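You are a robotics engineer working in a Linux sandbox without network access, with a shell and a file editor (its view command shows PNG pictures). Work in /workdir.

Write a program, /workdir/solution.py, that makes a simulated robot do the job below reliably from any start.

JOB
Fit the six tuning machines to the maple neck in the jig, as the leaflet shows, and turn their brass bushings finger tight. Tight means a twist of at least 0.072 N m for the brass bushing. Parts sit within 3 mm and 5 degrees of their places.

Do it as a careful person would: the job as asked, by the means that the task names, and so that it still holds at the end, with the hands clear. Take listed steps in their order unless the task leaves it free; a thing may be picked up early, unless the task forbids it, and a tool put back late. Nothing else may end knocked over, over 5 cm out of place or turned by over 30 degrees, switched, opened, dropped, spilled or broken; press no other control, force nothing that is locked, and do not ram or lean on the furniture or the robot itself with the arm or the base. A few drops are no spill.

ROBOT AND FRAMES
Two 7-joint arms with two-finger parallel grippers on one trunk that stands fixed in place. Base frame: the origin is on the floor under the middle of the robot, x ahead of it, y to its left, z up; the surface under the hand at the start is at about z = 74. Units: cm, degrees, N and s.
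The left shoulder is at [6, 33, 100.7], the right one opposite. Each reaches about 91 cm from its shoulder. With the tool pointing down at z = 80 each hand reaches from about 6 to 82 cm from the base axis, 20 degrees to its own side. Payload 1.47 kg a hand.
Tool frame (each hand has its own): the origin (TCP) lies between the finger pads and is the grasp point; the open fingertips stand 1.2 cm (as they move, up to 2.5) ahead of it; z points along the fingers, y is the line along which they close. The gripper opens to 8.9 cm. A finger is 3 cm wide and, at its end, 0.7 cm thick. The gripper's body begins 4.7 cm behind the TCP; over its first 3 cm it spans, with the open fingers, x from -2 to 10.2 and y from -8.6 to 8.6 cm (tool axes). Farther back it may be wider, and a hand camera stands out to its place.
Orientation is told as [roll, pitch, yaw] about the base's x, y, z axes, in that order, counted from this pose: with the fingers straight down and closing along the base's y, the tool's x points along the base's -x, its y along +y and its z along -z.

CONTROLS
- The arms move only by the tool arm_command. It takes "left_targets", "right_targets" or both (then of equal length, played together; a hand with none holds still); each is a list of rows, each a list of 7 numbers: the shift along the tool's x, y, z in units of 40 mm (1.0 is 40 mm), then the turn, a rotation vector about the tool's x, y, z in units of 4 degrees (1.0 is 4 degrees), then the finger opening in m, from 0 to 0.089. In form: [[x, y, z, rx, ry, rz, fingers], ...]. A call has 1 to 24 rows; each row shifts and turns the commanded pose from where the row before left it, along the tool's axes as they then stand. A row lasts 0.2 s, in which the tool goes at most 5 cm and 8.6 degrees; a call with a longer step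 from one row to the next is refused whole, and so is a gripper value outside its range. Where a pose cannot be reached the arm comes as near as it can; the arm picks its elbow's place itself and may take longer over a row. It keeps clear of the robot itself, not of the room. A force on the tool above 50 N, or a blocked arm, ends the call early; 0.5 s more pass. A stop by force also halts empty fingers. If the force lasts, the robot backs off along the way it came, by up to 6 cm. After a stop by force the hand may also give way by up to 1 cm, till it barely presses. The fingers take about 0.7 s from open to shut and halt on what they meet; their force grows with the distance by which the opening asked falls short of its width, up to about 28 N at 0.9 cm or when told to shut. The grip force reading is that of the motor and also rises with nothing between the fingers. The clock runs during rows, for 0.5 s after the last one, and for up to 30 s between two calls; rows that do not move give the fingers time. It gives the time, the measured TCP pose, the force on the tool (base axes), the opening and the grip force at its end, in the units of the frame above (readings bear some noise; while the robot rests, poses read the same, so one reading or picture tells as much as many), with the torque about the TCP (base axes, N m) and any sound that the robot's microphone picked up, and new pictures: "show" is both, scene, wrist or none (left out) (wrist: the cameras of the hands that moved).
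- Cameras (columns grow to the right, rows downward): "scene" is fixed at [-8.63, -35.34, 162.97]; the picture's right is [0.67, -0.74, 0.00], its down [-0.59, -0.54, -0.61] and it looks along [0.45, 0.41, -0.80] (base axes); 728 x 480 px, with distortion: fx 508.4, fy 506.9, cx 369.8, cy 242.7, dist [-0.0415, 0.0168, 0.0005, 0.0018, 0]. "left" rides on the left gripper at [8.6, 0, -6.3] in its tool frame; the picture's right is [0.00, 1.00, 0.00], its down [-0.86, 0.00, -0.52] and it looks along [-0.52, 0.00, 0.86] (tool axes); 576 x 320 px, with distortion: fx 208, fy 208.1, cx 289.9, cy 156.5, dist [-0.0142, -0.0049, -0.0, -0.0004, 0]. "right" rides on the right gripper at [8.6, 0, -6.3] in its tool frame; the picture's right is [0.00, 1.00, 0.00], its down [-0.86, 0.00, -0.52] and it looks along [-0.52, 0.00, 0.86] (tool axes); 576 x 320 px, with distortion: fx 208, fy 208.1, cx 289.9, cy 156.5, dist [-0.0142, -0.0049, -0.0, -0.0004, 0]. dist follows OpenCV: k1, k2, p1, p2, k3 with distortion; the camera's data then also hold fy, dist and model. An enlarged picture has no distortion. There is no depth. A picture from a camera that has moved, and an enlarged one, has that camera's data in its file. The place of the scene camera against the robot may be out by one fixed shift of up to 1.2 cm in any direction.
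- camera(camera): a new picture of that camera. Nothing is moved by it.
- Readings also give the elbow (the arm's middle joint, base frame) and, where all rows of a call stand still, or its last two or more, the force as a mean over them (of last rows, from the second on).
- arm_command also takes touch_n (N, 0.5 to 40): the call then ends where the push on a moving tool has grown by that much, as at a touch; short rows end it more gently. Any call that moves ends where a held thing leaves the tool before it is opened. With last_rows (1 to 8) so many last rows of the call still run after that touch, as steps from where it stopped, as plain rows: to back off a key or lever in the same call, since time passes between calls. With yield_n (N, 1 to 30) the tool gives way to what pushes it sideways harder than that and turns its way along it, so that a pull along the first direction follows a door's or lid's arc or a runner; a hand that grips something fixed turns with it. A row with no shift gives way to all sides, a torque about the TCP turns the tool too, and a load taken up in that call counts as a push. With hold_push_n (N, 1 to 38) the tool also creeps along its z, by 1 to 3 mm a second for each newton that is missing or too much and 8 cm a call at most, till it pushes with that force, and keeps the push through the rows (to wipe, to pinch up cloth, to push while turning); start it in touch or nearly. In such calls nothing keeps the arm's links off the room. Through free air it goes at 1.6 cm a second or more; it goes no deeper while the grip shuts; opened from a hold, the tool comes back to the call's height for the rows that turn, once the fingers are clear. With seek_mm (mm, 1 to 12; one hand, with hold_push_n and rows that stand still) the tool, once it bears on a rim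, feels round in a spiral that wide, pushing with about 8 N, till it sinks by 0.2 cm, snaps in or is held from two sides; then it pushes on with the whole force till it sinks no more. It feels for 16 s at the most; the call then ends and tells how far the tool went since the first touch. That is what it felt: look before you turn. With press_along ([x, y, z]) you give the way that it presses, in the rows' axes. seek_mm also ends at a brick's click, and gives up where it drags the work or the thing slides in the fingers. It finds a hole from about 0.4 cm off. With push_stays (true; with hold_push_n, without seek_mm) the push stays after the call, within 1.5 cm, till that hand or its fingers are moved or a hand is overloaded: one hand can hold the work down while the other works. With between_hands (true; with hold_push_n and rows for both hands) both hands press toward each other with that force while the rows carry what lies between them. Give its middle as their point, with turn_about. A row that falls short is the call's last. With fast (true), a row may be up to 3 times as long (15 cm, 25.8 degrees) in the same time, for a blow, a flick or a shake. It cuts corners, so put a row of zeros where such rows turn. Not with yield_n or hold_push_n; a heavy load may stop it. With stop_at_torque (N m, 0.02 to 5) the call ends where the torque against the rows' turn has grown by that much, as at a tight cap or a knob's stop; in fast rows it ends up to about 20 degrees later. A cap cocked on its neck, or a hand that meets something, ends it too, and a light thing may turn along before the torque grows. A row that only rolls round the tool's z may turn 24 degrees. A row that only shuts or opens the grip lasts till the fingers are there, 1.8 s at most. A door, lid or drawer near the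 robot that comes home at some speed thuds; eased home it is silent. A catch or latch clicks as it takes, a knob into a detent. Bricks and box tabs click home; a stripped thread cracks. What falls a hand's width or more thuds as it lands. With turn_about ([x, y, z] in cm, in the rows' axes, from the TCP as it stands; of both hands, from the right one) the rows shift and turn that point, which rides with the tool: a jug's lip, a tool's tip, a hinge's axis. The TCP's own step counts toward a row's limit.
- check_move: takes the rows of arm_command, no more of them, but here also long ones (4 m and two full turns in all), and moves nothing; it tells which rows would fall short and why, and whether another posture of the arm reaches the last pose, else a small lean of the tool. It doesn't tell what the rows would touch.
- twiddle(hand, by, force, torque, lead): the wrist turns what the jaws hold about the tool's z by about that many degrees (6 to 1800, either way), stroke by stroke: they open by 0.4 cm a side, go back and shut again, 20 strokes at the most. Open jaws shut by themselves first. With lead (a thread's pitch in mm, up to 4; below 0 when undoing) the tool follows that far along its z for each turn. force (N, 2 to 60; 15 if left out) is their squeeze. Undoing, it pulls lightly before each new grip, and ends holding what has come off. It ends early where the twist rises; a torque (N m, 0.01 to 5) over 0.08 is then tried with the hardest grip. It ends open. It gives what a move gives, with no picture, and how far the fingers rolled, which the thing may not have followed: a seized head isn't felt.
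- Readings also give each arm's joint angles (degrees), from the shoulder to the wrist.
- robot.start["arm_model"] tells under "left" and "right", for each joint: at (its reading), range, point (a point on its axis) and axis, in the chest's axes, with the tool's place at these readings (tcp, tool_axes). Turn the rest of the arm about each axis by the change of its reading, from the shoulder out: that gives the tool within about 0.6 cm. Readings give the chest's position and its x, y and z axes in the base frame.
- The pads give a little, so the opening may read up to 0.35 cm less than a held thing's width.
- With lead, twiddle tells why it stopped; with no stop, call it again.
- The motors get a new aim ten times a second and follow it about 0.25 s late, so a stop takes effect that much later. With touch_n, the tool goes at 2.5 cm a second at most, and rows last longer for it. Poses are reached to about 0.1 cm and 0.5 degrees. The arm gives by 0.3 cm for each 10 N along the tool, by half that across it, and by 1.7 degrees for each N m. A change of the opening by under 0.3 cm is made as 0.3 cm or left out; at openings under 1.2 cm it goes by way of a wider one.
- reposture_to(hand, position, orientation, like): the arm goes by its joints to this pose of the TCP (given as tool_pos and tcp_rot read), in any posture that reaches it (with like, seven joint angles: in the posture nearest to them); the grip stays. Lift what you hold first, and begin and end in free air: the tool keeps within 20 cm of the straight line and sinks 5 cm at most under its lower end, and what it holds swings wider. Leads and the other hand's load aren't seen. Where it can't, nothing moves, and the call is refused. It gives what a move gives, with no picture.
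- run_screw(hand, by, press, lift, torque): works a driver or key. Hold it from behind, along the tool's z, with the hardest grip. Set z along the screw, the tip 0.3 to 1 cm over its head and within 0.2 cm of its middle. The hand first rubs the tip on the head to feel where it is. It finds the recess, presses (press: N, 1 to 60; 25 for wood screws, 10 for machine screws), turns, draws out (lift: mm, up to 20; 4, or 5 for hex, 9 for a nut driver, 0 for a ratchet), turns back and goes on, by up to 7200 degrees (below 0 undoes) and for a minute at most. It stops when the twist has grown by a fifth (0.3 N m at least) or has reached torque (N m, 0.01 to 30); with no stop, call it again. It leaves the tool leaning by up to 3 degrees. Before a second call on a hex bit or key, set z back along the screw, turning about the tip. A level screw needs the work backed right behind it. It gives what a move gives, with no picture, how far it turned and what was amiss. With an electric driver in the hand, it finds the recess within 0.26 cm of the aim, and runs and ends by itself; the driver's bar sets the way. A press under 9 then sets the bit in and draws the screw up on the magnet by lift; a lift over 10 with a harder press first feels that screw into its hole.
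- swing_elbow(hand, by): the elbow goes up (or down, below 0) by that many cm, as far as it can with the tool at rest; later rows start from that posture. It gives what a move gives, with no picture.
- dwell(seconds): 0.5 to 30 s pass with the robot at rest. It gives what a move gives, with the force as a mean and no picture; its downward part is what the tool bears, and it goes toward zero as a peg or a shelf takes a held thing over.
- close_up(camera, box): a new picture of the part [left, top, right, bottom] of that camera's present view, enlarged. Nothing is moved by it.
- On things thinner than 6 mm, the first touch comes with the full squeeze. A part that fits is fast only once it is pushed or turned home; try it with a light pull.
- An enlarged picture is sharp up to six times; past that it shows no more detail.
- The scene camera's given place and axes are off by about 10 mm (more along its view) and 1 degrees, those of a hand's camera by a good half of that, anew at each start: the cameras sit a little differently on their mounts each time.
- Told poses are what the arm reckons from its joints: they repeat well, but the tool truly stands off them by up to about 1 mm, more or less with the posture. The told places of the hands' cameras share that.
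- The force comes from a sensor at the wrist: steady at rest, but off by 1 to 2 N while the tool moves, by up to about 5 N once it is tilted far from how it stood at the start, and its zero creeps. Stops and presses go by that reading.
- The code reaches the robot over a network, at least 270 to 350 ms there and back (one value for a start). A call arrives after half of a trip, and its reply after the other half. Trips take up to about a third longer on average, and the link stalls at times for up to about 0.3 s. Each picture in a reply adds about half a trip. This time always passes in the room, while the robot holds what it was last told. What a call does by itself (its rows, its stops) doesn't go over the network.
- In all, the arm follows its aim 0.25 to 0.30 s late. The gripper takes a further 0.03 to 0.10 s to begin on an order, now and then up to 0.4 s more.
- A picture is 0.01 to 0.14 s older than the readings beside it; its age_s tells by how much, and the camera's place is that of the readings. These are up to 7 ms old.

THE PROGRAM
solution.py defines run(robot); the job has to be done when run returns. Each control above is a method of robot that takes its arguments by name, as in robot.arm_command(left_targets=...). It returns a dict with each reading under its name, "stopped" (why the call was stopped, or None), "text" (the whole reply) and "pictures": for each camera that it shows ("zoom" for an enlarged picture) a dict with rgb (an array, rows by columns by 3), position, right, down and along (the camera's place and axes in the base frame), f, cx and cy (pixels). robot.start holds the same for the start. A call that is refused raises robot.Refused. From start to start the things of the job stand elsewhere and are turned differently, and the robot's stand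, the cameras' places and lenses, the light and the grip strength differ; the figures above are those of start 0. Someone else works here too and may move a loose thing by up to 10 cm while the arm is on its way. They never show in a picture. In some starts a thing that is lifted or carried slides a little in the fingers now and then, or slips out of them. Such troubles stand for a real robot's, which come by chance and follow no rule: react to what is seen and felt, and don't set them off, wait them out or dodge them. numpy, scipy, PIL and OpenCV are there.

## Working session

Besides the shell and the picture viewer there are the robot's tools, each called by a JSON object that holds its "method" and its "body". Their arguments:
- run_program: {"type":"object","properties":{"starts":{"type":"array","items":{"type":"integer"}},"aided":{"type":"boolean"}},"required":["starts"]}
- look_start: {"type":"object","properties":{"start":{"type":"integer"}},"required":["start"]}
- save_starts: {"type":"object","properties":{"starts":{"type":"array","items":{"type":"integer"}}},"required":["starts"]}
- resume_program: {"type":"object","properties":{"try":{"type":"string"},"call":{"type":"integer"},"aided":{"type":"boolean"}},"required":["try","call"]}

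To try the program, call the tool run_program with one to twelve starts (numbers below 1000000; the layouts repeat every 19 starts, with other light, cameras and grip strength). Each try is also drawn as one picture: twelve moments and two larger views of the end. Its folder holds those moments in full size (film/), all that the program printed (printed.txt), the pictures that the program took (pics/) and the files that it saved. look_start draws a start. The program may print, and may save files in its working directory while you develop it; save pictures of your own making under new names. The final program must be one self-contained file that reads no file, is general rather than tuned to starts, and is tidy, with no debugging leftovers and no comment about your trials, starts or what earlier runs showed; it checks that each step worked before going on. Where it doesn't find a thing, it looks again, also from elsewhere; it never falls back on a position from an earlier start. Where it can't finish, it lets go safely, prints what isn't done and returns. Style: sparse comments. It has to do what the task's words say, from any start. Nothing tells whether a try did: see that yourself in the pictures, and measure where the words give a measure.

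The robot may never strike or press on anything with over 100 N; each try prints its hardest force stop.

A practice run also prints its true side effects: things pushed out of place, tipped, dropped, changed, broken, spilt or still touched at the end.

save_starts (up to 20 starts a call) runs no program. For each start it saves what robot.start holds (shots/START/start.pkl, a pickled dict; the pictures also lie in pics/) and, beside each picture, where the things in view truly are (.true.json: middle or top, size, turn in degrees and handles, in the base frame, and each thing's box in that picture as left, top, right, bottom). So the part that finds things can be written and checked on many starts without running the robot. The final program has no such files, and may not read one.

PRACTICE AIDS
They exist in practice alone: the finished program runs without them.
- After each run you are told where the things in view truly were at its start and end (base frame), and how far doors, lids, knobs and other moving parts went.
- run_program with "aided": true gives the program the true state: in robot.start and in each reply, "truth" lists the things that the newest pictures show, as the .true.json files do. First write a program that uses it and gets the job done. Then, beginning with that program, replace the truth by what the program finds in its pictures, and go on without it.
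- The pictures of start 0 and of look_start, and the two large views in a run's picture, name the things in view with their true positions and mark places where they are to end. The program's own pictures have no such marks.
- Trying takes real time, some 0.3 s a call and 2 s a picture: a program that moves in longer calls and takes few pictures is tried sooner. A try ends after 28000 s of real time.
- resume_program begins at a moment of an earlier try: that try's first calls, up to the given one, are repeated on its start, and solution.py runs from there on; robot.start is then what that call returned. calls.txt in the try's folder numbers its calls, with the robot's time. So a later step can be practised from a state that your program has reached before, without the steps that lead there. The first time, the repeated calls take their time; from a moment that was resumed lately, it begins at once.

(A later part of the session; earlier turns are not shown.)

```bash
cd /workdir && cat src/d_jig.py src/e_room.py src/f_arm.py
```

```text
# ---------------------------------------------------------------- the jig

POCKET_MARKS = np.vstack([marks_on(at_height(p, FLOOR), RED_INSIDE, 0.35, 0.3) for p in POCKETS])
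PLATE_MARKS = marks_on(at_height(PLATE, CHAMFER), RED_OUTSIDE, 0.4, 0.5)


def jig_marks(eye):
    """A pocket's floor ends at the foot of a wall that faces the camera, else at the top of the wall."""
    marks = POCKET_MARKS.copy()
    facing = (unit(eye - marks[:, :3]) * marks[:, 6:9]).sum(1)
    marks[facing < 0, 2] = CHAMFER
    rim = PLATE_MARKS[((eye - PLATE_MARKS[:, :3]) * PLATE_MARKS[:, 6:9]).sum(1) > 0]
    return np.vstack([marks[(facing > 0) | (facing < -0.15)], rim])


def draw_jig(stamp, T):
    def outline(points):
        return carry(T, at_height(points, 0))

    pattern = 1 - stamp.fill(outline(PLATE))
    for pocket in POCKETS:
        stamp.fill(outline(pocket), 1.0, pattern)
    return pattern, stamp.fill(outline(PLATE * 1.12))


def find_jig(view, around, radius):
    chart = Chart(shift(around[0], around[1], TABLE + 2.7), (-radius, radius), (-radius, radius), 0.2)
    score, T = best_match(view, chart, np.log(view.rgb[..., 0] + 15), draw_jig, np.arange(-16, 17, 4), 11.4)
    return score, None if T is None else shift(0, 0, -2.7) @ T


# ---------------------------------------------------------------- the room

class Solid:
    """A convex obstacle, with the distance to keep from it."""

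    def __init__(self, points, margin=0.0):
        hull = ConvexHull(points)
        self.corners, self.margin = points[hull.vertices], margin
        planes = np.unique(hull.equations.round(4), axis=0)
        self.normals, self.offsets = planes[:, :3], planes[:, 3]

    def distance(self, points):
        return (points @ self.normals.T + self.offsets).max(-1)

    def hides(self, points, eye, margin=0.0):
        """Which points lie in the solid or behind it."""
        rate = (points - eye) @ self.normals.T + 1e-9
        crossing = (margin - eye @ self.normals.T - self.offsets) / rate
        enter = np.where(rate < 0, crossing, 0).max(-1)
        return enter < np.where(rate > 0, crossing, 1).min(-1).clip(max=1)


def solids_of(shape, T, margin=0.0):
    return [Solid(carry(T, points), margin) for points in shape]


def clearance(poses, boxes, solids):
    """For each tool pose, how far at least the boxes that ride on it stay from the solids."""
    poses = np.asarray(poses)
    axes, places = poses[:, :3, :3], poses[:, :3, 3]
    middle, half = boxes.mean(1), (boxes[:, 1] - boxes[:, 0]) / 2
    least = np.full(len(poses), 9.0)
    for solid in solids:
        local = (solid.corners - places[:, None]) @ axes
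        by_box = np.maximum(boxes[:, 0] - local.max(1)[:, None], local.min(1)[:, None] - boxes[:, 1]).max(-1)
        normals = solid.normals @ axes
        offsets = places @ solid.normals.T + solid.offsets
        by_solid = (normals @ middle.T - abs(normals) @ half.T + offsets[..., None]).max(1)
        least = np.minimum(least, np.maximum(by_box, by_solid).min(1) - solid.margin)
    return least


def table_colour(view, jig):
    """The chroma of the table, which is the reddest thing around the jig."""
    points = carry(jig, at_height(grid(np.arange(-20, 8, 0.5), np.arange(-30, 25, 0.5)), 0))
    colours = chroma(view.sample(points[None], blur(view.rgb, 1)))[0][view.shows(points, 0.8)]
    return np.median(colours[colours[:, 0] < np.percentile(colours[:, 0], 15) + 0.15], 0)


def tint(view, smooth=0.8):
    """The picture's chroma, counted from the table's."""
    return chroma(blur(view.rgb, smooth)) - view.eye.table


def like_table(tints):
    return (tints[..., 0] < 0.3) & (abs(tints[..., 1]) < 0.2)


def find_table(views, jig):
    """The table's edges in the jig's frame: (near, far, right, left)."""
    chart = Chart(jig, (-45, 50), (-90, 110), 0.5)
    bare = sum(view.shows(chart.points, 1.0) & like_table(view.sample(chart.points, tint(view))) for view in views)
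    labels, _ = ndimage.label(ndimage.binary_opening(bare > 0, iterations=3))
    sizes = np.bincount(labels.ravel())
    sizes[0] = 0
    cells = chart.local[(sizes > 0.1 * sizes.max())[labels]]
    return tuple(np.percentile(cells[:, :2], [0.3, 99.7], axis=0).T.ravel())


SHEET_MARKS = marks_on(SHEET, LIGHT_INSIDE, 1.2, 1.0)
SHEET_MARKS = SHEET_MARKS[SHEET_MARKS[:, 2] < 14]


def find_leaflet(views, jig):
    """The pose behind the jig at which the sheet's border is lightest against what lies outside it."""
    places = grid(np.arange(5, 22, 0.7), np.arange(-25, 45, 0.8), [0])
    plate = Solid(carry(jig, JIG[0]))
    best = (0.0, None)
    for angle in np.arange(-15, 16, 2.5):
        score = 0
        for view in views:
            light = np.log(blur(view.rgb[..., 2], 0.7) + 20).astype(np.float32)
            inner, outer = (carry(jig, places[:, None] + carry(yawed(angle), SHEET_MARKS[::2, :3]
                                                               + side * SHEET_MARKS[::2, 6:9])) for side in (0.5, -0.7))
            seen = view.shows(inner, 0.8) & ~plate.hides(outer, spot(view.camera))
            score = score + (np.clip(view.sample(inner, light) - view.sample(outer, light), -0.3, 0.6) * seen).sum(1)
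        if score.max() > best[0]:
            best = (score.max(), jig @ shift(places[score.argmax()]) @ yawed(angle))
    return best


class Room:
    """What is known of the table and the things on it."""

    def __init__(self):
        self.jig = self.leaflet = self.neck = self.edges = None
        self.parts, self.clutter, self.columns = [], [], []

    def furniture(self):
        """The jig, and the leaflet and the wall with room to spare."""
        if self.jig is None:
            return []
        solids = solids_of(JIG, self.jig)
        if self.leaflet is not None:
            solids += solids_of(LEAFLET, self.leaflet, 1.0)
        if self.edges is not None:
            far = self.edges[1]
            solids += solids_of([prism(rectangle(far, far + 50, -200, 200), -50, 150)], self.jig)
        return solids

    def solids(self, but=None):
        things = [thing for thing in self.parts + [self.neck] if thing is not None and thing is not but]
        return self.furniture() + self.columns + self.clutter + [solid for thing in things for solid in thing.solids]

    def screens(self, point):
        """The large things that may hide the point from one side."""
        solids = self.furniture() + (self.neck.solids if self.neck else [])
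        return [solid for solid in solids if not solid.hides(point, point + 50 * UP, 0.05)]

    def fitted(self, kind=None):
        return [part for part in self.parts if part.place is not None and kind in (None, part.kind)]

    def loose(self, kind=None, score=0.0):
        return [part for part in self.parts if part.place is None and kind in (None, part.kind) and part.score >= score]

    def table(self):
        return solids_of([prism(rectangle(-200, 200, -200, 200), -5, 0)], self.jig, -0.2)

    def lowered(self, shape, T):
        """Where a thing at that pose comes to if it goes straight down, onto the table or the jig."""
        boxes = np.array([[points.min(0), points.max(0)] for points in shape])
        poses = np.array([shift(0, 0, -z) @ T for z in np.linspace(0, foot(shape, T) - self.jig[2, 3], 40)])
        blocked = clearance(poses, boxes, solids_of(JIG[:3], self.jig)) < -0.1
        return poses[blocked.argmax() if blocked.any() else -1]

    def inside(self, points):
        """How far points lie within the table's edges."""
        near, far, right, left = self.edges
        x, y, _ = np.moveaxis(carry(inv(self.jig), points), -1, 0)
        return np.min([x - near, far - x, y - right, left - y], 0)


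# ---------------------------------------------------------------- the arms

UPPER_ARM, FOREARM, FLANGE, TIP = 29.8, 35.1, (0, 0, -24.7), 2.48


def held_at(point, yaw, pitch=0.0, along=0.0, depth=0.0):
    """The tool pose that has the point between its pads, that far along them and from their tips."""
    return tool_pose(point, yaw, pitch) @ shift(-along, 0, depth - TIP)


def tool_angles(T):
    """Yaw, pitch and roll of a tool pose."""
    return Rotation.from_matrix((T @ FINGERS_DOWN)[:3, :3]).as_euler("ZYX", degrees=True)


def halfway(A, B):
    step = inv(A) @ B
    return A @ shift(spot(step) / 2) @ turn(rotvec(step) / 2)


def raised(T, z):
    return shift(0, 0, z - T[2, 3]) @ T


class Arm:
    """One arm with its gripper and camera."""

    def __init__(self, robot, name, room):
        self.robot, self.name, self.room = robot, name, room
        self.reading = robot.start
        self.aim = self.pose
        self.opening = min(self.read("grip_width"), 8.9)
        self.shoulder = np.add(robot.start["chest position"], robot.start["arm_model"][name]["point"][0])
        self.side = np.sign(self.shoulder[1])
        self.eye = Eye(robot.start["pictures"][name], self.pose)
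        self.first_view = View(robot.start["pictures"][name], self.eye, self.opening)
        self.held = self.grip = self.origin = self.jig = None
        self.cramped = False
        room.columns += solids_of([prism(ring(8, 0, 8), -50, 8)], shift(self.shoulder))

    def read(self, key):
        return self.reading[f"{self.name}_{key}"]

    @property
    def pose(self):
        T = shift(self.read("tool_pos"))
        T[:3, :3] = Rotation.from_euler("xyz", self.read("tcp_rot"), degrees=True).as_matrix()
        return T @ FINGERS_DOWN

    def boxes(self, opening=None):
        """The hand and what it holds, in the tool frame."""
        load = [carry(self.grip, solid) for solid in self.held.kind.shape] if self.held else []
        return np.array([*finger_boxes(self.read("grip_width") if opening is None else opening), *HAND,
                         *([solid.min(0), solid.max(0)] for solid in load)])

    def forearm(self, T):
        """With the elbow up: the distance from shoulder to wrist, the forearm's direction and the elbow's axis."""
        flange, axis = carry(T, FLANGE) - self.shoulder, T[:3, 2]
        wrist = flange - 7.6 * unit(flange - (flange @ axis) * axis)
        stretch, hinge = norm(wrist), heading(bearing(flange) + 90)
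        dip = np.degrees(np.arccos(min((FOREARM ** 2 + stretch ** 2 - UPPER_ARM ** 2) / (2 * FOREARM * stretch), 1)))
        return stretch, carry(turn(hinge * (dip + 12.75)), unit(wrist)), hinge

    def wrist(self, T):
        """How far the last joint is from the middle of its range, where the camera faces away from the shoulder."""
        angle = bearing(self.forearm(T)[1] @ T[:3, :3])
        joint = self.side * self.read("joint angles")[6]
        return angle if abs(angle) < 155 else joint + wrap(angle - joint)

    def slack(self, T):
        """About how many cm of reach are left at this pose: outward, inward, or till the wrist flips over."""
        stretch, forearm, hinge = self.forearm(T)
        bend = np.cross(forearm, T[:3, 2]) @ hinge
        return min(64.6 - stretch, stretch - 13.8, norm((carry(T, FLANGE) - self.shoulder)[:2]) - 15, 20 * (bend - 0.2))

    def reaches(self, T, spare=0.3, twist=150):
        return self.slack(T) > spare and abs(self.wrist(T)) < twist

    def strain(self, T):
        """A cost for going to this pose, which grows near the ends of the arm's reach."""
        wrist = self.wrist(T)
        return abs(wrist - self.wrist(self.aim)) / 40 + 0.3 * max(abs(wrist) - 110, 0) + 6 * max(2.5 - self.slack(T), 0)

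    def course(self, A, B, step=4.0):
        """Poses from A to B, turning the way that the wrist can."""
        a, b = tool_angles(A), tool_angles(B)
        sweep = wrap(bearing(spot(B) - self.shoulder) - bearing(spot(A) - self.shoulder))
        guess = a[0] + self.wrist(B) - self.wrist(A) + sweep
        b[0] = guess + wrap(b[0] - guess)
        count = int(max(norm(spot(B) - spot(A)) / step, norm(b - a) / min(8.0, 4 * step))) + 1
        poses = []
        for share in np.arange(1, count + 1) / count:
            yaw, pitch, roll = a + share * (b - a)
            poses.append(tool_pose(spot(A) + share * (spot(B) - spot(A)), yaw, pitch) @ turn(-roll, 0, 0))
        return poses

    def note(self, reply, aim=None):
        """Rows go on from the commanded pose, which lies between the last aim and the measured pose."""
        self.reading = reply
        near = aim is not None and not reply["stopped"] and norm(spot(aim) - spot(self.pose)) < 0.4
        self.aim = halfway(self.pose, aim) if near else self.pose
        return reply["stopped"]

    def send(self, poses, **options):
        steps = [inv(a) @ b for a, b in zip([self.aim] + poses, poses)]
        rows = [[*map(float, np.r_[spot(step), rotvec(step)].round(5) / 4), self.opening / 100] for step in steps]
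        return self.note(self.robot.arm_command(**{f"{self.name}_targets": rows}, **options), poses[-1])

    def follow(self, poses, **options):
        """Pass through the poses; returns why the arm stopped early, if it did."""
        for first in range(0, len(poses), 24):
            chunk = poses[first:first + 24]
            stopped = self.send(chunk, **options)
            if stopped:
                return stopped
            if norm(spot(self.pose) - spot(chunk[-1])) > 0.7 or norm(rotvec(inv(self.pose) @ chunk[-1])) > 4:
                self.cramped = True
                return "it fell short"
        return None

    def glide(self, *stops, step=4.0, **options):
        poses, last = [], self.aim
        for stop in stops:
            poses += self.course(last, stop, step)
            last = stop
        return self.follow(poses, **options)

    def move(self, *stops, step=4.0):
        stopped = self.glide(*stops, step=step)
        if self.held and not self.holds_on():
            raise Trouble(f"the {self.held.kind.name} slipped out of the fingers")
        if stopped:
            raise Trouble(f"the {self.name} arm did not get where it was sent ({stopped})")

    def fingers(self, opening):
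        self.opening = opening
        self.follow([self.aim])
        return self.read("grip_width")

    def lifted(self, T, z):
        """The pose at that height, or as near below it as the arm reaches."""
        while z > T[2, 3] + 1 and self.slack(raised(T, z)) < 0.3:
            z -= 1
        return raised(T, z)

    def drawn_in(self, T, reach, z):
        way = (carry(T, FLANGE) - self.shoulder) * (1, 1, 0)
        return shift(unit(way) * min(reach - norm(way), 0)) @ raised(T, z)

    def routes(self, T):
        """Ways to T over the things: straight, drawn toward the shoulder, or by a place in the open."""
        A = self.aim
        low, high = sorted((A[2, 3], T[2, 3]))
        yield [A, T]
        for heights in ([high, low, high + 2, high + 5], TABLE + np.array([11, 14, 18, 23]), [TABLE + 32]):
            middles = [(z, []) for z in heights]
            middles += [(z, [self.drawn_in(end, reach, z) for end in (A, T)])
                        for reach in (55, 45, 36, 29) for z in heights]
            middles += [(z, [shift(x, y, z) @ attitude(end) for end in (A, T)])
                        for x in (38, 32, 28, 25) for y in (0, (A[1, 3] + T[1, 3]) / 2) for z in heights]
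            for z, middle in middles:
                if all(abs(self.wrist(P) - self.wrist(end)) < 90 and self.reaches(P, 0, 158) for P, end in zip(middle, (A, T))):
                    yield [self.lifted(A, z), *middle, self.lifted(T, z)]

    def way_to(self, T):
        """The first free route; with a load, the one that stays best over the table."""
        solids, boxes = self.room.solids(self.held), self.boxes(max(self.opening, self.read("grip_width")))
        above = [shift(0, 0, 12) @ end for end in (self.aim, T)]
        berth = 2.5 if self.held and self.held.kind is Neck else 1.0
        enough = min(berth, clearance(above, boxes, solids).min() - 0.1)
        least = min(0, self.slack(self.aim) - 0.1)
        ways = []
        for stops in self.routes(T):
            poses = [P for a, b in zip(stops, stops[1:]) for P in [a] + self.course(a, b, 2.0)]
            if clearance(poses, boxes, solids).min() > enough and all(self.slack(P) > least for P in poses):
                inside = self.room.inside(np.array([spot(P) for P in poses])) if self.held else [0]
                ways.append((min(inside), stops))
                if min(inside) >= min(inside[0], inside[-1], 8) - 0.1:
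                    break
        if not ways:
            return None
        stops = max(ways, key=lambda way: way[0])[1]
        return [P for P in stops if not np.allclose(P, self.aim) and not np.allclose(P, T)] + [T]

    def rest_pose(self, x, y, wrist=0):
        place = np.array([x, y * self.side, TABLE + 29])
        return tool_pose(place, bearing(place - self.shoulder) + 180 + wrist)

    def reposture(self, T):
        """Go to a pose in the open by the joints, with the elbow upright."""
        like = [-self.side * bearing(spot(T) - self.shoulder), -30, 0, 140, 0, 70, self.side * self.wrist(T)]
        with contextlib.suppress(self.robot.Refused):
            self.note(self.robot.reposture_to(hand=self.name, position=spot(T).tolist(), like=list(map(float, like)),
                                              orientation=tool_angles(T)[::-1].tolist()), T)
            self.cramped = False

    def straighten(self):
        """Rows let the joints wander toward their ends; when they have, start afresh."""
        _, _, elbow, _, twist, bend, _ = self.read("joint angles")
        if self.cramped or not self.held and (abs(elbow) > 50 or abs(twist) > 95 or bend < 0):
            if self.held is None or self.held.kind is not Neck:
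                T = self.rest_pose(34, 22, np.clip(self.wrist(self.aim), -110, 110))
                if self.glide(*(self.way_to(T) or [self.lifted(self.aim, T[2, 3])])):
                    self.glide(raised(self.aim, max(self.aim[2, 3], TABLE + 20)))
                if self.pose[2, 3] > TABLE + 17:
                    self.reposture(T)

    def travel(self, T):
        self.straighten()
        stops = self.way_to(T)
        if stops is None:
            raise NoWay(f"no free way for the {self.name} arm")
        self.move(*stops, step=2.5 if self.held else 4.0)

    def park(self):
        T = self.rest_pose(28, 45)
        if norm(spot(self.pose) - spot(T)) > 1:
            self.travel(T)
            if abs(self.read("joint angles")[2]) > 15:
                self.reposture(T)

    def leeway(self, poses, opening, solids):
        """For each pose, the room around the open hand as it comes straight down; below 0 if out of reach."""
        poses, boxes = np.array(poses), np.vstack([finger_boxes(opening), HAND])
        rooms = np.min([clearance(shift(0, 0, z) @ poses, boxes, solids) for z in (0, 2, 4, 6)], 0)
        reached = [room > 0 and self.reaches(T) and self.reaches(shift(0, 0, 6) @ T) for room, T in zip(rooms, poses)]
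        return np.where(reached, rooms, -1.0)

    def fits(self, poses, opening, solids):
        return self.leeway(poses, opening, solids).max() > 0.25

    def feel(self, T, force, step):
        """Move toward T; returns whether the hand touched something on the way."""
        stopped = self.glide(T, step=step, touch_n=force)
        if stopped and "force" not in stopped:
            raise Trouble(f"the {self.name} arm stopped ({stopped})")
        return bool(stopped)

    def touch(self, T, doubt):
        """The height of a surface that the fingertips meet within that distance of this pose."""
        self.move(shift(0, 0, doubt) @ T, step=1.5)
        if not self.feel(shift(0, 0, -doubt) @ T, 3, 0.12):
            raise Trouble(f"the {self.name} hand feels nothing where it should")
        return self.pose[2, 3] - TIP

    def rise(self, height):
        self.move(shift(0, 0, height) @ self.aim, step=2.0)

    def roll(self, opening, angle, then=(), **options):
        """Set the fingers, then turn about the tool's axis alone; returns why the arm stopped early, if it did."""
        self.opening = opening
        angles = np.linspace(0, angle, int(abs(angle) / 23.5) + 2)
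        return self.send([self.aim @ yawed(a) for a in angles] + list(then), **options)

    def twist(self, torque):
        """Grip hard and turn on in small steps; returns whether the thing came to bear that torque at rest."""
        zero, width, felt = self.read("wrist_torque")[2], self.fingers(0), [0, 0]
        while len(felt) < 22 and self.read("grip_width") < width + 0.14:
            self.send([self.aim @ yawed(2.5)] * 3)
            felt.append(self.read("wrist_torque")[2] - zero)
            if np.median(felt[-3:]) > torque:
                return True
        return False

    def holds_on(self):
        low, high = self.held.kind.widths
        return low < self.read("grip_width") < high

    def grasp(self, part, T):
        """Shut the fingers on a part that they were to hold at T; they draw it to the middle between them."""
        self.fingers(0)
        centring = shift(0, -carry(inv(self.pose) @ T, (0, 0, 1.5))[1], 0)
        self.held, self.grip, self.origin = part, centring @ inv(self.pose) @ part.pose, self.pose
        if not self.holds_on():
            self.release(part.kind.opening)
            raise Trouble(f"the fingers missed the {part.kind.name}")

    def release(self, opening):
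        """Let go; the part is taken to stay where it was held."""
        part, self.held = self.held, None
        if part:
            part.put(self.pose @ self.grip)
        self.fingers(opening)

    def snap(self, point=None, width=None):
        """A picture, enlarged to span that width around the point."""
        if point is None:
            picture = self.robot.camera(camera=self.name)["pictures"][self.name]
        else:
            picture = self.robot.close_up(camera=self.name, box=self.eye.box(self.pose, point, width))["pictures"]["zoom"]
        self.eye.compare(picture, self.pose)
        return View(picture, self.eye, self.read("grip_width"))

    def viewpoints(self, point, distance, yaw, pitch, aside):
        """Free poses that give a clear sight of the point, those nearest to the wish first."""
        camera = self.eye.mount @ nudge(self.eye.error)
        wishes = sorted(grid(np.arange(-165, 181, 15), (0, 12, -12, 24, -24, 36), (0, 4, 9, 16)),
                        key=lambda w: abs(w[0]) / 2 + abs(w[1]) + 3 * w[2])
        poses = [tool_pose(point, yaw + dyaw, pitch + dpitch) @ shift(-carry(camera, (aside, 0, distance + farther)))
                 for dyaw, dpitch, farther in wishes if -25 <= pitch + dpitch <= 50]
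        poses = [T for T in poses if self.reaches(T, 1.0) and carry(T, (0, 0, 2.5))[2] > TABLE + 3]
        solids, screens = self.room.solids(self.held), self.room.screens(point)
        for first in range(0, len(poses), 40):
            batch = poses[first:first + 40]
            for T, room in zip(batch, clearance(batch, self.boxes(), solids)):
                if room > 1.2 and not any(solid.hides(point, spot(T @ camera)) for solid in screens):
                    yield T

    def look(self, point, distance, yaw, pitch, width, aside=0):
        self.straighten()
        for T in itertools.islice(self.viewpoints(point, distance, yaw, pitch, aside), 8):
            stops = self.way_to(T)
            if stops:
                self.move(*stops)
                return self.snap(point, width)
        raise NoWay(f"the {self.name} hand has no view of the place")
```

```bash
cd /workdir && cat src/g_neck.py src/g_parts.py
```

```text
# ---------------------------------------------------------------- finding the neck

HOLE_MARKS = np.vstack([marks_on(HOLE + (x, y, 0), DARK_INSIDE, 0.3) for x, y in POSTS])
HEAD_MARKS = marks_on(at_height(HEAD, HEAD_TOP - 0.05), LIGHT_INSIDE, 0.3, 0.4)
HEAD_MARKS = HEAD_MARKS[HEAD_MARKS[:, 1] < 7.5]
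BOARD_MARKS = marks_on(at_height(BOARD, BOARD_TOP), ANY_EDGE, 0.5, 0.4)
BOARD_MARKS = BOARD_MARKS[BOARD_MARKS[:, 1] > 9]


class Neck:
    name = "neck"
    shape = NECK
    anchor = middle = np.array([0, BALANCE, BOARD_TOP])
    opening, widths = 6.4, (4.3, 5.1)

    @staticmethod
    def marks(eye):
        """The head's outline counts only where no side wall shows below it."""
        back = ((eye - HEAD_MARKS[:, :3]) * HEAD_MARKS[:, 6:9]).sum(1) > 0
        return np.vstack([HOLE_MARKS, HEAD_MARKS[back], BOARD_MARKS])


def draw_neck(stamp, T):
    def outline(points):
        return carry(T @ shift(0, -21.5, 0), at_height(points, 0))

    pattern = stamp.fill(outline(BOARD), 0.6, stamp.fill(outline(HEAD)))
    return pattern, cv2.dilate((pattern > 0).astype(np.float32), np.ones((7, 7)))


def find_neck(view, room):
    """Where the neck lies on the table, if it is in view: (score, pose)."""
    near, far, right, left = room.edges
    chart = Chart(room.jig @ shift(0, 0, 2), (near - 4, far), (right, left), 0.5)
    tints = np.clip(tint(view)[..., 0], 0, 0.6)
    score, T = best_match(view, chart, tints, draw_neck, np.arange(0, 360, 4), 31, room.furniture())
    return score, None if T is None else T @ shift(0, -21.5, -2)


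# ---------------------------------------------------------------- the small parts

def resting(shape, down):
    """The pose of a thing that lies on a level plane with that side of it down."""
    T = swing(unit(np.array(down, float)) + (1e-6, 0, 0), -UP)
    return shift(0, 0, -foot(shape, T)) @ T


def foot(shape, T):
    return carry(T, np.vstack(shape))[:, 2].min()


def outline_marks(shape, index, eye, kind, spacing):
    """Marks on the outline of one of a thing's solids, where the others leave it free."""
    marks = marks_on(silhouette(shape[index], eye), kind, spacing)
    for other in shape[:index] + shape[index + 1:]:
        marks = marks[~covered(marks[:, :3], other, eye)]
    return marks


class Tuner:
    name = "tuning machine"
    shape = [KEY] + CHROME
    anchor, middle, handle = KEY.mean(0), np.array([0.2, 1.3, 1.2]), np.array([0, 0, 2.95])
    radius, seed_size, step, spins = 4.0, (0.42, 1.2, 5.5), 10, (0,)
    opening, widths = 1.8, (0.4, 1.0)
    bites, recovery = ((2.95, 0.62), (2.95, 0.82), (2.2, 0.6)), 36
    sides = [(1, 0, 0), (-1, 0, 0), (0, -1, 0), (0, -1, 0.25), (1, -0.2, 0.27), (-1, 0.15, 0.27), (0, 0.8, 0.8)]
    rests = [np.eye(4)] + [resting([KEY] + CHROME, side) for side in sides]
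    leanings = [resting([KEY] + CHROME, heading(137.5 * k) * np.sqrt(1 - z * z) + z * UP)
                for k, z in enumerate(np.linspace(-0.98, 0.9, 64))]

    @staticmethod
    def signal(view):
        """High where the picture is not red like the table, dark like the jig or yellow like wood and brass."""
        tints, light = tint(view), blur(view.rgb[..., 1], 0.8) + 8
        return (np.clip(tints[..., 0], 0, 0.5) * np.clip(2 * light / np.percentile(light, 30) - 2, 0, 1)
                * np.clip((0.16 - tints[..., 1]) / 0.08, 0, 1)).astype(np.float32)

    @staticmethod
    def seeds(view):
        tints, light = tint(view), blur(view.rgb[..., 1], 1.0)
        table = np.median(light[like_table(tints)]) if like_table(tints).any() else 60
        return (tints[..., 0] > 0.3) & (tints[..., 1] < 0.095) & (light > 1.1 * table)

    @staticmethod
    def paint(T):
        """Chrome shows the table on its sides."""
        case, post, stem = (carry(T, solid) for solid in CHROME)
        top = case[case[:, 2] > case[:, 2].max() - 0.6]
        return [(case, 0.2), (stem, 0.7), (top, 0.9), (carry(T, KEY), 1.0), (post, 0.9 - 0.45 * T[2, 2] ** 2)]

    @staticmethod
    def marks(eye):
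        marks = [outline_marks(Tuner.shape, 0, eye, LIGHT_INSIDE, 0.16)]
        if eye[2] > POST_TOP + 3:
            face = marks_on(at_height(CASE, 1.2), ANY_EDGE, 0.25, 0.08)
            marks += [face[~covered(face[:, :3], CHROME[1], eye, 0.15)], marks_on(ring(0.205, POST_TOP), ANY_EDGE, 0.08)]
        else:
            marks += [outline_marks(Tuner.shape, k, eye, ANY_EDGE, 0.25) for k in (1, 2)]
        return np.vstack(marks)


class Bushing:
    name = "bushing"
    shape = BRASS
    anchor = middle = handle = np.array([0, 0, 0.92])
    radius, seed_size, step, spins = 1.5, (0.3, 0.7, 3.8), 45, (0, 20, 40)
    opening, widths = 2.3, (0.7, 1.85)
    bites, recovery = ((0.92, 0.35), (0.92, 0.7)), 16
    rests = [resting(BRASS, side) for side in ((0, 0, -1), (0, 0, 1), (0, -1, -0.35), (0, -1, 0.35))]
    leanings = [resting(BRASS, (0, -1, z)) for z in (-3, -1.3, -0.7, 0, 0.7, 1.3, 3)]

    @staticmethod
    def signal(view):
        return np.clip(tint(view)[..., 1], 0.2, 0.7)

    @staticmethod
    def seeds(view):
        return ndimage.binary_fill_holes(tint(view)[..., 1] > 0.47)

    @staticmethod
    def paint(T):
        return [(carry(T, solid), 1.0) for solid in BRASS]

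    @staticmethod
    def marks(eye):
        marks = [outline_marks(BRASS, k, eye, YELLOW_INSIDE, 0.09) for k in range(3)]
        rise = unit(eye)[2]
        if abs(rise) > 0.35:
            marks.append(marks_on(ring(0.31, BUSHING_TOP if rise > 0 else 0), ANY_EDGE, 0.08))
            marks.append(marks_on(HEXAGON if rise > 0 else ring(0.43, 0), ANY_EDGE, 0.12, 0.06 if rise > 0 else 0))
        return np.vstack(marks)


SURE, INSPECTED = 0.72, 2.0


class Part:
    """A thing at a known pose; score says how surely it was seen, place is the number of its post once it is fitted."""

    def __init__(self, kind, pose, score=0.0):
        self.kind, self.score, self.home, self.place = kind, score, pose, None
        self.failures, self.failed_holds = 0, []
        self.put(pose)

    def put(self, pose):
        self.pose, self.solids = pose, solids_of(self.kind.shape, pose)
        self.anchor, self.middle = carry(pose, self.kind.anchor), carry(pose, self.kind.middle)


def sightings(view, kind, known=()):
    """Directions from the camera to the patches that may be such a part, other than the known ones."""
    core, least, most = kind.seed_size
    eye = spot(view.camera)
    scale = view.picture["f"] / (eye[2] - TABLE - 1) * abs(view.camera[2, 2])
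    disc = cv2.getStructuringElement(cv2.MORPH_ELLIPSE, (int(core * scale) * 2 + 1,) * 2)
    _, _, stats, middles = cv2.connectedComponentsWithStats(
        cv2.morphologyEx(kind.seeds(view).astype(np.uint8), cv2.MORPH_OPEN, disc))
    rays = []
    for area, middle in zip(stats[1:, 4], middles[1:]):
        ray = view.ray(middle)
        point = level_point(eye, ray, TABLE + 1)
        size = area / view.scale(point) ** 2 * (ray @ view.camera[:3, 2])
        if (ray[2] < -0.3 and least < size < most and view.shows(point, 0.5)
                and not any(part.solids[0].hides(point, eye, 0.4) for part in known)):
            rays.append(ray)
    return rays


def level_point(eye, ray, z):
    return eye + ray * (z - eye[2]) / ray[2]


def matches(view, kind, turns, point, reach, known):
    """For each attitude of a part near the point: its best correlation with the view, and the ray to its middle."""
    eye, cell = spot(view.camera), kind.radius / 24
    distance, look = norm(eye - point), swing(UP, unit(eye - point))
    stamp, chart = (Chart(shift(point) @ look, (-size, size + 1e-6), (-size, size + 1e-6), cell)
                    for size in (kind.radius, kind.radius + reach))
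    laid = view.sample(chart.points, blur(kind.signal(view), 0.4 * cell * view.scale(point)))
    seen = view.shows(chart.points, 0.2).astype(np.float32)
    for solid in (solid for part in known for solid in part.solids):
        seen[solid.hides(2 * chart.points - eye, eye, 0.05)] = 0
    within = norm(chart.local, axis=-1) <= reach
    scores, rays = [], []
    for T in turns:
        pattern = np.zeros(stamp.shape, np.float32)
        for solid, tone in kind.paint(T):
            local = (solid - carry(T, kind.middle)) @ look[:3, :3]
            flat = (local[:, :2] * distance / (distance - local[:, 2:])).astype(np.float32)
            stamp.fill(cv2.convexHull(flat)[:, 0], tone, pattern)
        area = (cv2.dilate(pattern, np.ones((9, 9))) > 0).astype(np.float32)
        score = within * correlation(laid, seen, blur(pattern, 0.7), area)
        scores.append(score.max())
        rays.append(unit(chart.points[np.unravel_index(score.argmax(), score.shape)] - eye))
    return np.array(scores), np.array(rays)


def spun(rests, step):
    return [yawed(angle) @ rest for rest in rests for angle in range(0, 360, step)]


def spot_parts(view, kind, room, dropped=False):
    """Parts that a view shows: standing on the table, or, if one has dropped, lying in any way on anything."""
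    eye, parts = spot(view.camera), []
    known = room.fitted(kind) + (room.loose(kind, SURE) if dropped else [])
    beds = solids_of(JIG, room.jig) + room.neck.solids
    screens = room.furniture() + room.neck.solids + [solid for part in room.fitted() for solid in part.solids]
    turns = spun(kind.rests[:None if dropped else 1], kind.step)
    for ray in sightings(view, kind, known):
        floors = room.jig[2, 3] + np.arange(9 if dropped else 0, -0.01, -0.1)
        points = level_point(eye, ray, floors[:, None] + kind.anchor[2])
        borne = np.min([solid.distance(points - kind.anchor[2] * UP) for solid in beds], 0) < 0
        first = borne.argmax() if borne.any() else -1
        if room.inside(points[first]) > 0.5 and not any(
                solid.hides(points[first], eye, (0 if dropped else 0.3) - solid.margin) for solid in screens):
            scores, rays = matches(view, kind, turns, points[first], 0.65 * kind.radius, known)
            T = turns[scores.argmax()]
            middle = carry(T, kind.middle)
            pose = shift(level_point(eye, rays[scores.argmax()], floors[first] + middle[2]) - middle) @ T
            parts.append(Part(kind, pose, scores.max() * view.shows(carry(pose, np.vstack(kind.shape)), 0.3).mean()))
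    kept = []
    for part in sorted(parts, key=lambda part: -part.score):
        if part.score > 0.45 and not any(overlap(part, other) for other in kept):
            kept.append(part)
    return kept


def overlap(a, b):
    return min(solid.distance(p.anchor) for p, q in ((a, b), (b, a)) for solid in q.solids) < 0.9


def crossing(eyes, rays):
    """The point nearest to the rays, and by how much they miss it."""
    across = np.eye(3) - rays[:, :, None] * rays[:, None]
    point = np.linalg.solve(across.sum(0) + 1e-6 * np.eye(3), (across @ eyes[..., None]).sum(0))[:, 0]
    return point, norm(across @ (point - eyes)[..., None], axis=1).max()


def identify(views, kind, point, known):
    """The way a part lies near that point, from two or more views: (pose, how well it fits)."""
    best, eyes = (None, 0.0), np.array([spot(view.camera) for view in views])
    for rests, step, reach, tries, enough in ((kind.rests[:1], kind.step, 1.5, 1, 0.87),
                                              (kind.rests, kind.step, 3, 6, 0.78), (kind.leanings, 20, 3, 10, 0)):
        turns = spun(rests, step)
        scores, rays = map(np.array, zip(*(matches(view, kind, turns, point, reach, known) for view in views)))
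        middles, misses = map(np.array, zip(*(crossing(eyes, pair) for pair in rays.swapaxes(0, 1))))
        for k in np.argsort(0.2 * misses - scores.mean(0))[:tries]:
            T = shift(middles[k] - carry(turns[k], kind.middle)) @ turns[k]
            pose, share = best_fit(views, kind.marks, [T @ yawed(spin) for spin in kind.spins],
                                   [0.5, 0.5, 0.5, 8, 8, 12], [0.35, 0.25, 0.15, 0.1, 0.06], kind.middle)
            if share > best[1] and all(norm(carry(pose, kind.anchor) - part.anchor) > 0.5 for part in known):
                best = (pose, share)
        if best[1] > enough:
            break
    return best


def settled(kind, T, floor):
    """The pose levelled and set on the table or the peg board, where it is near to that."""
    if min(tilt(T), 180 - tilt(T)) < 6:
        pivot = shift(carry(T, kind.middle))
        T = pivot @ swing(T[:3, 2], np.sign(T[2, 2]) * UP) @ inv(pivot) @ T
    height = foot(kind.shape, T) - floor
    return shift(0, 0, next((level - height for level in (0, PEG_BOARD) if abs(level - height) < 0.45), 0)) @ T


def peg_boards(view, room):
    """Patches of bare wood on the table, as obstacles."""
    near, far, right, left = room.edges
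    chart = Chart(room.jig @ shift(0, 0, PEG_BOARD), (near + 0.5, far - 1), (right + 1, left - 1), 0.4)
    tints = view.sample(chart.points, tint(view))
    wood = view.shows(chart.points, 1.0) & (tints[..., 0] > 0.22) & (tints[..., 1] > 0.15)
    for solid in room.furniture() + room.neck.solids:
        wood &= ~solid.hides(chart.points, spot(view.camera), 1.0)
    labels, count = ndimage.label(ndimage.binary_opening(wood, np.ones((7, 7))))
    return [Solid(prism(chart.points[labels == k], room.jig[2, 3] - 1, room.jig[2, 3] + PEG_BOARD - 0.3))
            for k in range(1, count + 1)]
```

```bash
cd /workdir && cat src/j_scout.py src/k_handle.py
```

```text
# ---------------------------------------------------------------- looking around

class Scout:
    """Keeps track of the things on the table with the hand cameras."""

    def __init__(self, robot):
        self.robot, self.room = robot, Room()
        self.left, self.right = Arm(robot, "left", self.room), Arm(robot, "right", self.room)
        self.arms = (self.left, self.right)
        self.missed, self.ready = None, False

    def use(self, arm):
        """Get the other arm out of the way."""
        (self.right if arm is self.left else self.left).park()
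        return arm

    def arms_for(self, point):
        return self.arms if point[1] > 17 else self.arms[::-1]

    def find_the_jig(self):
        views = [arm.first_view for arm in self.arms]
        for x in (38, 50, 30, None):
            score, jig = max((find_jig(view, (52, 0), 36) for view in views), key=lambda found: found[0])
            if score > 0.45:
                return jig, views
            if x is None:
                raise Trouble("the jig is nowhere to be seen")
            views = []
            for arm in self.arms:
                arm.move(raised(arm.pose, TABLE + 34), tool_pose((x, 18 * arm.side, TABLE + 34), 20 * arm.side, 15))
                views.append(arm.snap())

    def map_room(self, views):
        room = self.room
        room.edges = find_table(views, room.jig)
        score, leaflet = find_leaflet(views, room.jig)
        if score < 5:
            raise Trouble("the leaflet is nowhere to be seen")
        room.leaflet, _ = fit(views, lambda eye: SHEET_MARKS, leaflet, [1, 1, 0.01, 0.01, 0.01, 3], [1.0, 0.6])

    def calibrate(self, arm):
        """Find the true place of a hand's camera from views of the jig from several sides, and a touch on it."""
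        jig, views = self.room.jig, []
        middle = carry(jig, (0, 0, PLATE_TOP))
        for yaw, pitch, aside in ((0, 14, -12), (90, 22, 0), (90, -12, 11), (-90, -8, 0), (-90, 14, -11), (-40, 5, 11)):
            views.append(arm.look(middle, 22, yaw * arm.side, pitch, 30, aside * arm.side))
        for reaches in ([1.2, 0.8, 0.5, 0.3, 0.15, 0.1], [1.8, 1.2, 0.8, 0.5, 0.5, 0.3, 0.15, 0.1]):
            arm.eye.error = np.zeros(6)
            found, share = fit(views, jig_marks, jig, [2, 2, 1, 0.05, 0.05, 3], reaches, eye=arm.eye)
            if share > 0.7:
                break
        else:
            raise Trouble(f"the {arm.name} camera could not be calibrated on the jig")
        poses = [held_at(carry(found, (0, 0, PLATE_TOP)), tool_angles(arm.aim)[0] + angle)
                 for angle in sorted(range(-180, 180, 30), key=abs)]
        free = arm.leeway(shift(0, 0, 1) @ np.array(poses), arm.opening, self.room.furniture()) > 0.25
        if free.any():
            T = poses[free.argmax()]
            arm.travel(shift(0, 0, 1.5) @ T)
            found = raised(found, arm.touch(T, 0.9) - PLATE_TOP)
            arm.rise(3)
            found, _ = fit(views, jig_marks, found, [1, 1, 0.001, 0.05, 0.05, 1], [0.4, 0.25, 0.15, 0.1], eye=arm.eye)
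        arm.jig = self.room.jig = shift(spot(found)) @ yawed(bearing(found[:3, 0]))

    def get_bearings(self):
        self.room.jig, views = self.find_the_jig()
        for view in views:
            view.eye.table = table_colour(view, self.room.jig)
        self.map_room(views)
        for arm in self.arms:
            arm.opening = 2.2
            arm.park()
        for arm in self.arms:
            self.calibrate(self.use(arm))
            views.append(arm.look(carry(self.room.jig, (-2, 28 * arm.side + 10, 0)), 40, 0, 12, 200))
        self.map_room(views)
        self.locate_neck(views[2])
        self.room.clutter = [solid for view in views[2:] for solid in peg_boards(view, self.room)]
        for view in self.glances((90, point) for point in self.tiles()):
            self.take_in(view)
            if all(len(self.room.loose(kind, SURE)) >= len(POSTS) for kind in (Tuner, Bushing)):
                break
        self.ready = True

    def locate_neck(self, view=None):
        room = self.room
        for y, yaw in ((30, 0), (15, 40), (45, -40), (-20, 0), (None, None)):
            if view is not None:
                score, pose = find_neck(view, room)
                if score > 0.6:
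                    pose, share = fit([view], Neck.marks, pose, [1, 1, 0.02, 0.02, 0.02, 3], [1.2, 0.8, 0.5, 0.3],
                                      Neck.middle, screens=room.furniture())
                    if share > 0.85:
                        room.neck = Part(Neck, pose)
                        return
            if y is None:
                raise Trouble("the neck is nowhere to be seen")
            point = carry(room.jig, (-6, y, 0))
            view = self.use(self.arms_for(point)[0]).look(point, 40, yaw, 12, 200)

    def take_in(self, view):
        room = self.room
        for kind in (Tuner, Bushing):
            for part in spot_parts(view, kind, room):
                same = [other for other in room.loose(kind) if overlap(part, other)]
                if all(other.score < part.score for other in same):
                    room.parts = [other for other in room.parts if other not in same] + [part]

    def tiles(self):
        """Points that cover the table, row after row from its right end."""
        near, far, right, left = self.room.edges
        points = [carry(self.room.jig, (x, y, 0)) for row, y in enumerate(np.arange(right + 8, left, 13))
                  for x in (far - 14, near + 12)[::(-1) ** row]]
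        return [point for point in points if self.room.furniture()[len(JIG)].distance(point + UP) > -3]

    def glances(self, stations):
        """Views of one point after another, each from its side."""
        for yaw, point in stations:
            with contextlib.suppress(NoWay):
                yield self.use(self.arms_for(point)[0]).look(point, 27, yaw, 0, 40)

    def hunt(self, kind, stations, wanted):
        """Look for parts that may lie in any way on anything; returns whether that many loose ones are known."""
        room, guesses, tried = self.room, [], []

        def follow_up(bar):
            for part in sorted(guesses, key=lambda part: -part.score):
                if part.score > bar and not any(overlap(part, other) for other in tried + room.loose(kind, SURE)):
                    tried.append(part)
                    with contextlib.suppress(NoWay):
                        if self.inspect(part) and len(room.loose(kind, SURE)) >= wanted:
                            return True
            return False

        for view in self.glances(stations):
            guesses += spot_parts(view, kind, room, dropped=True)
            if follow_up(SURE):
                return True
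        return follow_up(0)

    def forget(self, part):
        """Give up a part that is not where it was taken to be; it is looked for nearby before the next step."""
        self.room.parts.remove(part)
        self.missed = part.kind, part.middle

    def find_missed(self):
        if self.missed:
            (kind, point), self.missed = self.missed, None
            point = point * (1, 1, 0) + TABLE * UP
            self.hunt(kind, [(yaw, point + 4 * heading(yaw)) for yaw in (90, 0, -90, 180)],
                      len(POSTS) - len(self.room.fitted(kind)))

    def next_part(self, kind):
        """Parts on the jig come first, then upright ones near to it, and those that gave trouble last."""
        room = self.room
        points = [spot(room.jig)] + self.tiles()
        if not room.loose(kind) and not any(self.hunt(kind, [(yaw, point) for point in points], 1)
                                            for yaw in (90, -90, 0, 180)):
            raise Stuck(f"no more {kind.name} is to be found")
        return min(room.loose(kind), key=lambda part: (
            part.middle[2] < room.jig[2, 3] + FLOOR + 0.3 or part.failures > 3, part.score < SURE, part.failures // 2,
            tilt(part.pose) > 20, norm(part.middle - spot(room.jig))))

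    def inspect(self, part):
        """See from two sides how a part lies, and in doubt from two more; returns whether it is there."""
        room, arm, kind = self.room, self.use(self.arms_for(part.middle)[0]), part.kind
        away = bearing(part.middle - arm.shoulder) + 180
        side = np.sign(arm.wrist(arm.aim)) or 1
        for angles in ((130, 50), (-25, -105)):
            views = [arm.look(part.middle, 19, away + side * angle, 0, 14) for angle in angles]
            pose, share = identify(views, kind, part.middle, room.fitted(kind))
            if not 0.4 < share < 0.7:
                break
        if share < 0.65:
            return False
        part.put(settled(kind, pose, arm.jig[2, 3]))
        part.score = INSPECTED
        room.parts = [part] + [other for other in room.parts if other is not part and (other.place is not None or not (
            norm(other.anchor - part.anchor) < 0.8 if other.score == INSPECTED else overlap(part, other)))]
        for view in views:
            self.take_in(view)
        return True

    def confirm(self, part):
        if not self.inspect(part):
            self.forget(part)
            raise Trouble(f"a {part.kind.name} is not where it was")


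# ---------------------------------------------------------------- picking up and setting down

ALONG = (0, -0.5, 0.5, -0.95, 0.95)


def above(T, floor):
    """Whether the corners of the fingertips stay clear of that level."""
    return carry(T, [(-1.5, 0, TIP), (1.5, 0, TIP)])[:, 2].min() > floor + 0.1


def fitting_holds(part, floor):
    """(cost, tool pose) of holds on an upright part that leave it in the camera's view."""
    if part.kind is Tuner:
        return [(abs(wrap(yaw, 180)) / 3 + abs(pitch), part.pose @ held_at(Tuner.handle, yaw, pitch, 0, 0.8))
                for yaw, pitch in grid(np.arange(-195, 16, 15), (0, 15, -15, 30, -25, 40))]
    # On the peg board the fingertips keep above the pegs, and take the hexagon instead of the flange.
    among_pegs = abs(part.pose[2, 3] - floor - PEG_BOARD) < 0.4
    return [(cost + 40 * abs(along), part.pose @ held_at(Bushing.handle, yaw, 0, along, depth))
            for cost, step, depth in ((90 * among_pegs, 7.5, 0.5), (30, 60, -0.13))
            for yaw, along in grid(np.arange(0, 360, step), ALONG)]


def landing(kind, grip, floor):
    """The level tool pose that sets a held part down as upright and as low as the fingers allow."""
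    poses = [tool_pose((0, 0, 0), 0, pitch) for pitch in range(-34, 57, 2)]
    poses = [shift(0, 0, floor - foot(kind.shape, T @ grip)) @ T for T in poses]
    return min((T for T in poses if above(T, floor)), default=None,
               key=lambda T: tilt(T @ grip) + 20 * carry(T @ grip, kind.middle)[2])


def righting_holds(part):
    """(cost, tool pose) of holds for setting a part down elsewhere; the more upright, the cheaper."""
    kind, lean, floor = part.kind, bearing(part.pose[:3, 2]), foot(part.kind.shape, part.pose)
    level = min(tilt(part.pose), 180 - tilt(part.pose)) < 6
    states = np.array([tilt(rest) for rest in kind.rests] + [999])
    holds = []
    for (height, depth), yaw, pitch, along in itertools.product(
            kind.bites, (lean, lean + 180), (*range(-30, 41, 10), 48, 55), ALONG + (-1.25, 1.25)):
        handle = carry(part.pose, height * UP)
        T = held_at(handle, yaw, pitch, along, depth)
        grip = inv(T) @ part.pose
        down = landing(kind, grip, 0) if above(T, floor) else None
        if down is not None:
            result = tilt(down @ grip)
            state = states[states > result - kind.recovery].min()
            cost = 2 * state + max(result - state, 0) / 2 + abs(pitch) / 8 + 6 * along ** 4 - 12 * depth
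            holds += [(cost, held_at(handle, yaw + extra, pitch, along, depth))
                      for extra in (np.arange(0, 180, 15) if level else [0])]
    if kind is Bushing:
        others = grid(np.arange(0, 360, 10), (0, -20, 20, 35), ALONG + (-1.25, 1.25), (0.35, 0.55))
    elif abs(tilt(part.pose) - 90) < 35:
        others = grid((lean - 90, lean + 90), (0, -15, 15, 30), ALONG, (0, 0.4))
    else:
        others = []
    holds += [(500 + 40 * abs(along) + abs(pitch) - 30 * depth, held_at(part.anchor, yaw, pitch, along, depth))
              for yaw, pitch, along, depth in others]
    return [(cost, T) for cost, T in holds if above(T, floor)]


class Handler(Scout):
    """Picks parts up, and sets them down where they can be taken properly."""

    def best_hold(self, part, holds, least, serves):
        """The arm and the tool pose of the cheapest hold that has room around it and serves its purpose."""
        own = [part.solids[k] for k in (0, 1, 3)] if part.kind is Tuner else []
        solids = [solid for solid in self.room.solids(part) if solid.distance(part.middle) < 35] + own
        poses = np.array([T for _, T in holds]).reshape(-1, 4, 4)
        costs = np.array([cost for cost, _ in holds]) + sum(
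            200 * ((poses[:, :3, 1] @ T[:3, 1]) * (poses[:, :3, 2] @ T[:3, 2])) ** 12 for T in part.failed_holds)
        options = []
        for rank, arm in enumerate(self.arms_for(part.middle)):
            clear = arm.leeway(poses, part.kind.opening, self.room.table())
            rooms = arm.leeway(poses, part.kind.opening, solids)
            options += [(cost + 25 * rank + 150 * max(0.5 - room, 0) + arm.strain(T), arm, T)
                        for cost, T, room, height in zip(costs, poses, rooms, clear) if room > least and height > 0.2]
        return next(((arm, T) for _, arm, T in sorted(options, key=lambda option: option[0])[:150]
                     if serves(arm, inv(T) @ part.pose)), None)

    def pick(self, part, arm, T):
        kind, hold = part.kind, inv(part.pose) @ T
        arm.opening = kind.opening
        self.use(arm).travel(shift(0, 0, 3) @ T)
        view, screens = arm.snap(part.middle, 12), self.room.screens(part.anchor)
        if not any(solid.hides(part.anchor, spot(view.camera)) for solid in screens):
            pose, share = best_fit([view], kind.marks, nearby(part.pose, view), [0.3, 0.3, 0.003, 0.01, 0.01, 2],
                                   [0.3, 0.2, 0.1, 0.06], kind.middle, screens=screens)
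            if share < 0.6:
                raise Trouble(f"a {kind.name} has moved")
            part.put(pose)
        T = part.pose @ hold
        arm.move(shift(0, 0, 2.3) @ T)
        part.failed_holds.append(T)
        if arm.feel(T, 8, 0.5):
            raise Trouble(f"the fingers met something over a {kind.name}")
        arm.grasp(part, T)
        part.failed_holds.clear()
        arm.rise(4.2)

    def gauge(self, arm, view):
        """Measure how the held part sits in the fingers; a large change is a slide along them."""
        kind, tool = arm.held.kind, view.tool
        expected = tool @ arm.grip
        pose, share = best_fit([view], kind.marks, nearby(expected, view), [0.2, 0.1, 0.004, 0.3, 1.0, 4],
                               [0.25, 0.15, 0.1, 0.06], kind.middle, axes=tool)
        if share < 0.6 or norm(carry(pose, kind.middle) - carry(expected, kind.middle)) > 0.22:
            for drop in (0.2, 0.6, 1.0):
                other, better = fit([view], kind.marks, shift(0, 0, -drop) @ expected, [0.1, 0.1, 0.5, 0.5, 8, 8],
                                    [0.5, 0.3, 0.2, 0.1, 0.06], kind.middle, axes=tool)
                if better > share - 0.02:
                    pose, share = other, better
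        if share < 0.45:
            raise Trouble(f"the {kind.name} does not sit in the fingers as it should")
        arm.grip = inv(tool) @ pose

    def insert(self, arm, goal, rim, force, radius):
        """Lower the held part past a rim that high over the goal, also trying spots around it; returns whether it went in."""
        spots = [shift(radius * heading(60 * k)) @ yawed(2.5 * (-1) ** k) for k in range(6 if radius else 0)]
        for offset in [np.eye(4)] + spots:
            T = goal @ offset @ inv(arm.grip)
            arm.move(shift(0, 0, rim + 0.3) @ T, step=1.0)
            arm.feel(shift(0, 0, -0.35) @ T, force, 0.15)
            if (inv(goal) @ arm.pose @ arm.grip)[2, 3] < 0.42 * rim:
                return True
        return False

    def free_place(self, arm, part, grip):
        """A tool pose that sets the part on bare table; one that will still lie is pointed away from the arm."""
        room = self.room
        down = landing(part.kind, grip, arm.jig[2, 3])
        if down is None:
            return None
        down = shift(-carry(down @ grip, part.kind.middle) * (1, 1, 0)) @ down
        solids, wish = room.solids(part), np.array([min(room.jig[0, 3] - 8, 46), room.jig[1, 3] - 14, TABLE])
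        points = carry(room.jig, grid(np.arange(-30, 20, 2.5), np.arange(-45, 45, 2.5), [0.5]))
        free = (room.inside(points) > 6) & (np.min([solid.distance(points) for solid in solids], 0) > 4.5)
        for point in sorted(points[free], key=lambda point: norm(point - wish))[:80]:
            away = bearing(point - arm.shoulder)
            poses = [shift(point * (1, 1, 0)) @ yawed(away + 180 + angle) @ down for angle in range(-120, 121, 15)]
            rooms = arm.leeway(poses, part.kind.opening, solids + room.table())
            if rooms.max() > 0.2:
                return min((T for T, spare in zip(poses, rooms) if spare > 0.2),
                           key=lambda T: arm.strain(T) - 8 * (T @ grip)[:3, 2] @ heading(away))
        return None

    def set_down(self, arm):
        """Put a held part on a free place, or else back where it came from."""
        part = arm.held
        T = part.home @ inv(arm.grip) if part.kind is Neck else self.free_place(arm, part, arm.grip)
        T = arm.origin if T is None else T
        self.use(arm).travel(shift(0, 0, 3 if part.kind is Neck else 2) @ T)
        self.let_go(arm, T)

    def let_go(self, arm, T):
        depth, force = (0.6, 8) if arm.held.kind is Neck else (0.25, 3)
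        opening = arm.held.kind.opening
        arm.feel(shift(0, 0, -depth) @ T, force, 0.2)
        arm.release(opening)
        arm.rise(4)

    def rearrange(self, part):
        """Set a part down again, more upright or easier to get at; failing that, one of its neighbours."""
        for other in sorted(self.room.loose(), key=lambda other: norm(other.middle - part.middle)):
            if other is part or norm(other.middle - part.middle) < 7 and self.inspect(other):
                hold = self.best_hold(other, righting_holds(other), 0.05,
                                      lambda arm, grip: self.free_place(arm, other, grip) is not None)
                if hold:
                    self.pick(other, *hold)
                    return self.set_down(hold[0])
        part.failures += 2
        raise Trouble(f"a {part.kind.name} cannot be got at")

    def fetch(self, kind, goals):
        """Pick up a part in a hold that also serves at one of the goals; returns the arm."""
        part = self.next_part(kind)
        part.failures += 1
        for _ in range(6):
            self.confirm(part)
            solids = self.room.solids(part)
            hold = tilt(part.pose) < 25 and self.best_hold(
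                part, fitting_holds(part, self.room.jig[2, 3]), 0.2,
                lambda arm, grip: arm.fits(goals @ inv(grip), kind.opening, solids))
            if hold:
                self.pick(part, *hold)
                return hold[0]
            self.rearrange(part)
        raise Trouble(f"a {kind.name} would not stand upright")

    def recover(self, arm):
        """Lift a hand and set down what it still holds."""
        part = arm.held
        if part and not arm.holds_on():
            arm.release(part.kind.opening)
            if part.kind is Neck:
                part.put(self.room.lowered(NECK, part.pose))
            else:
                self.forget(part)
        if arm.held:
            arm.glide(arm.lifted(arm.pose, max(arm.pose[2, 3] + 3, TABLE + 11.5)), step=1.0)
            self.set_down(arm)
        elif arm.pose[2, 3] < TABLE + 11:
            arm.fingers(max(arm.opening, arm.read("grip_width"), Bushing.opening))
            arm.glide(raised(arm.pose, TABLE + 11.5), step=1.0)

    def unload(self, arm):
        """As a last resort, put the held thing straight down, if the table is under it."""
        pose = self.room.lowered(arm.held.kind.shape, arm.pose @ arm.grip)
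        if self.room.inside(carry(pose, np.vstack(arm.held.kind.shape))).min() > 0:
            self.let_go(arm, pose @ inv(arm.grip))
```

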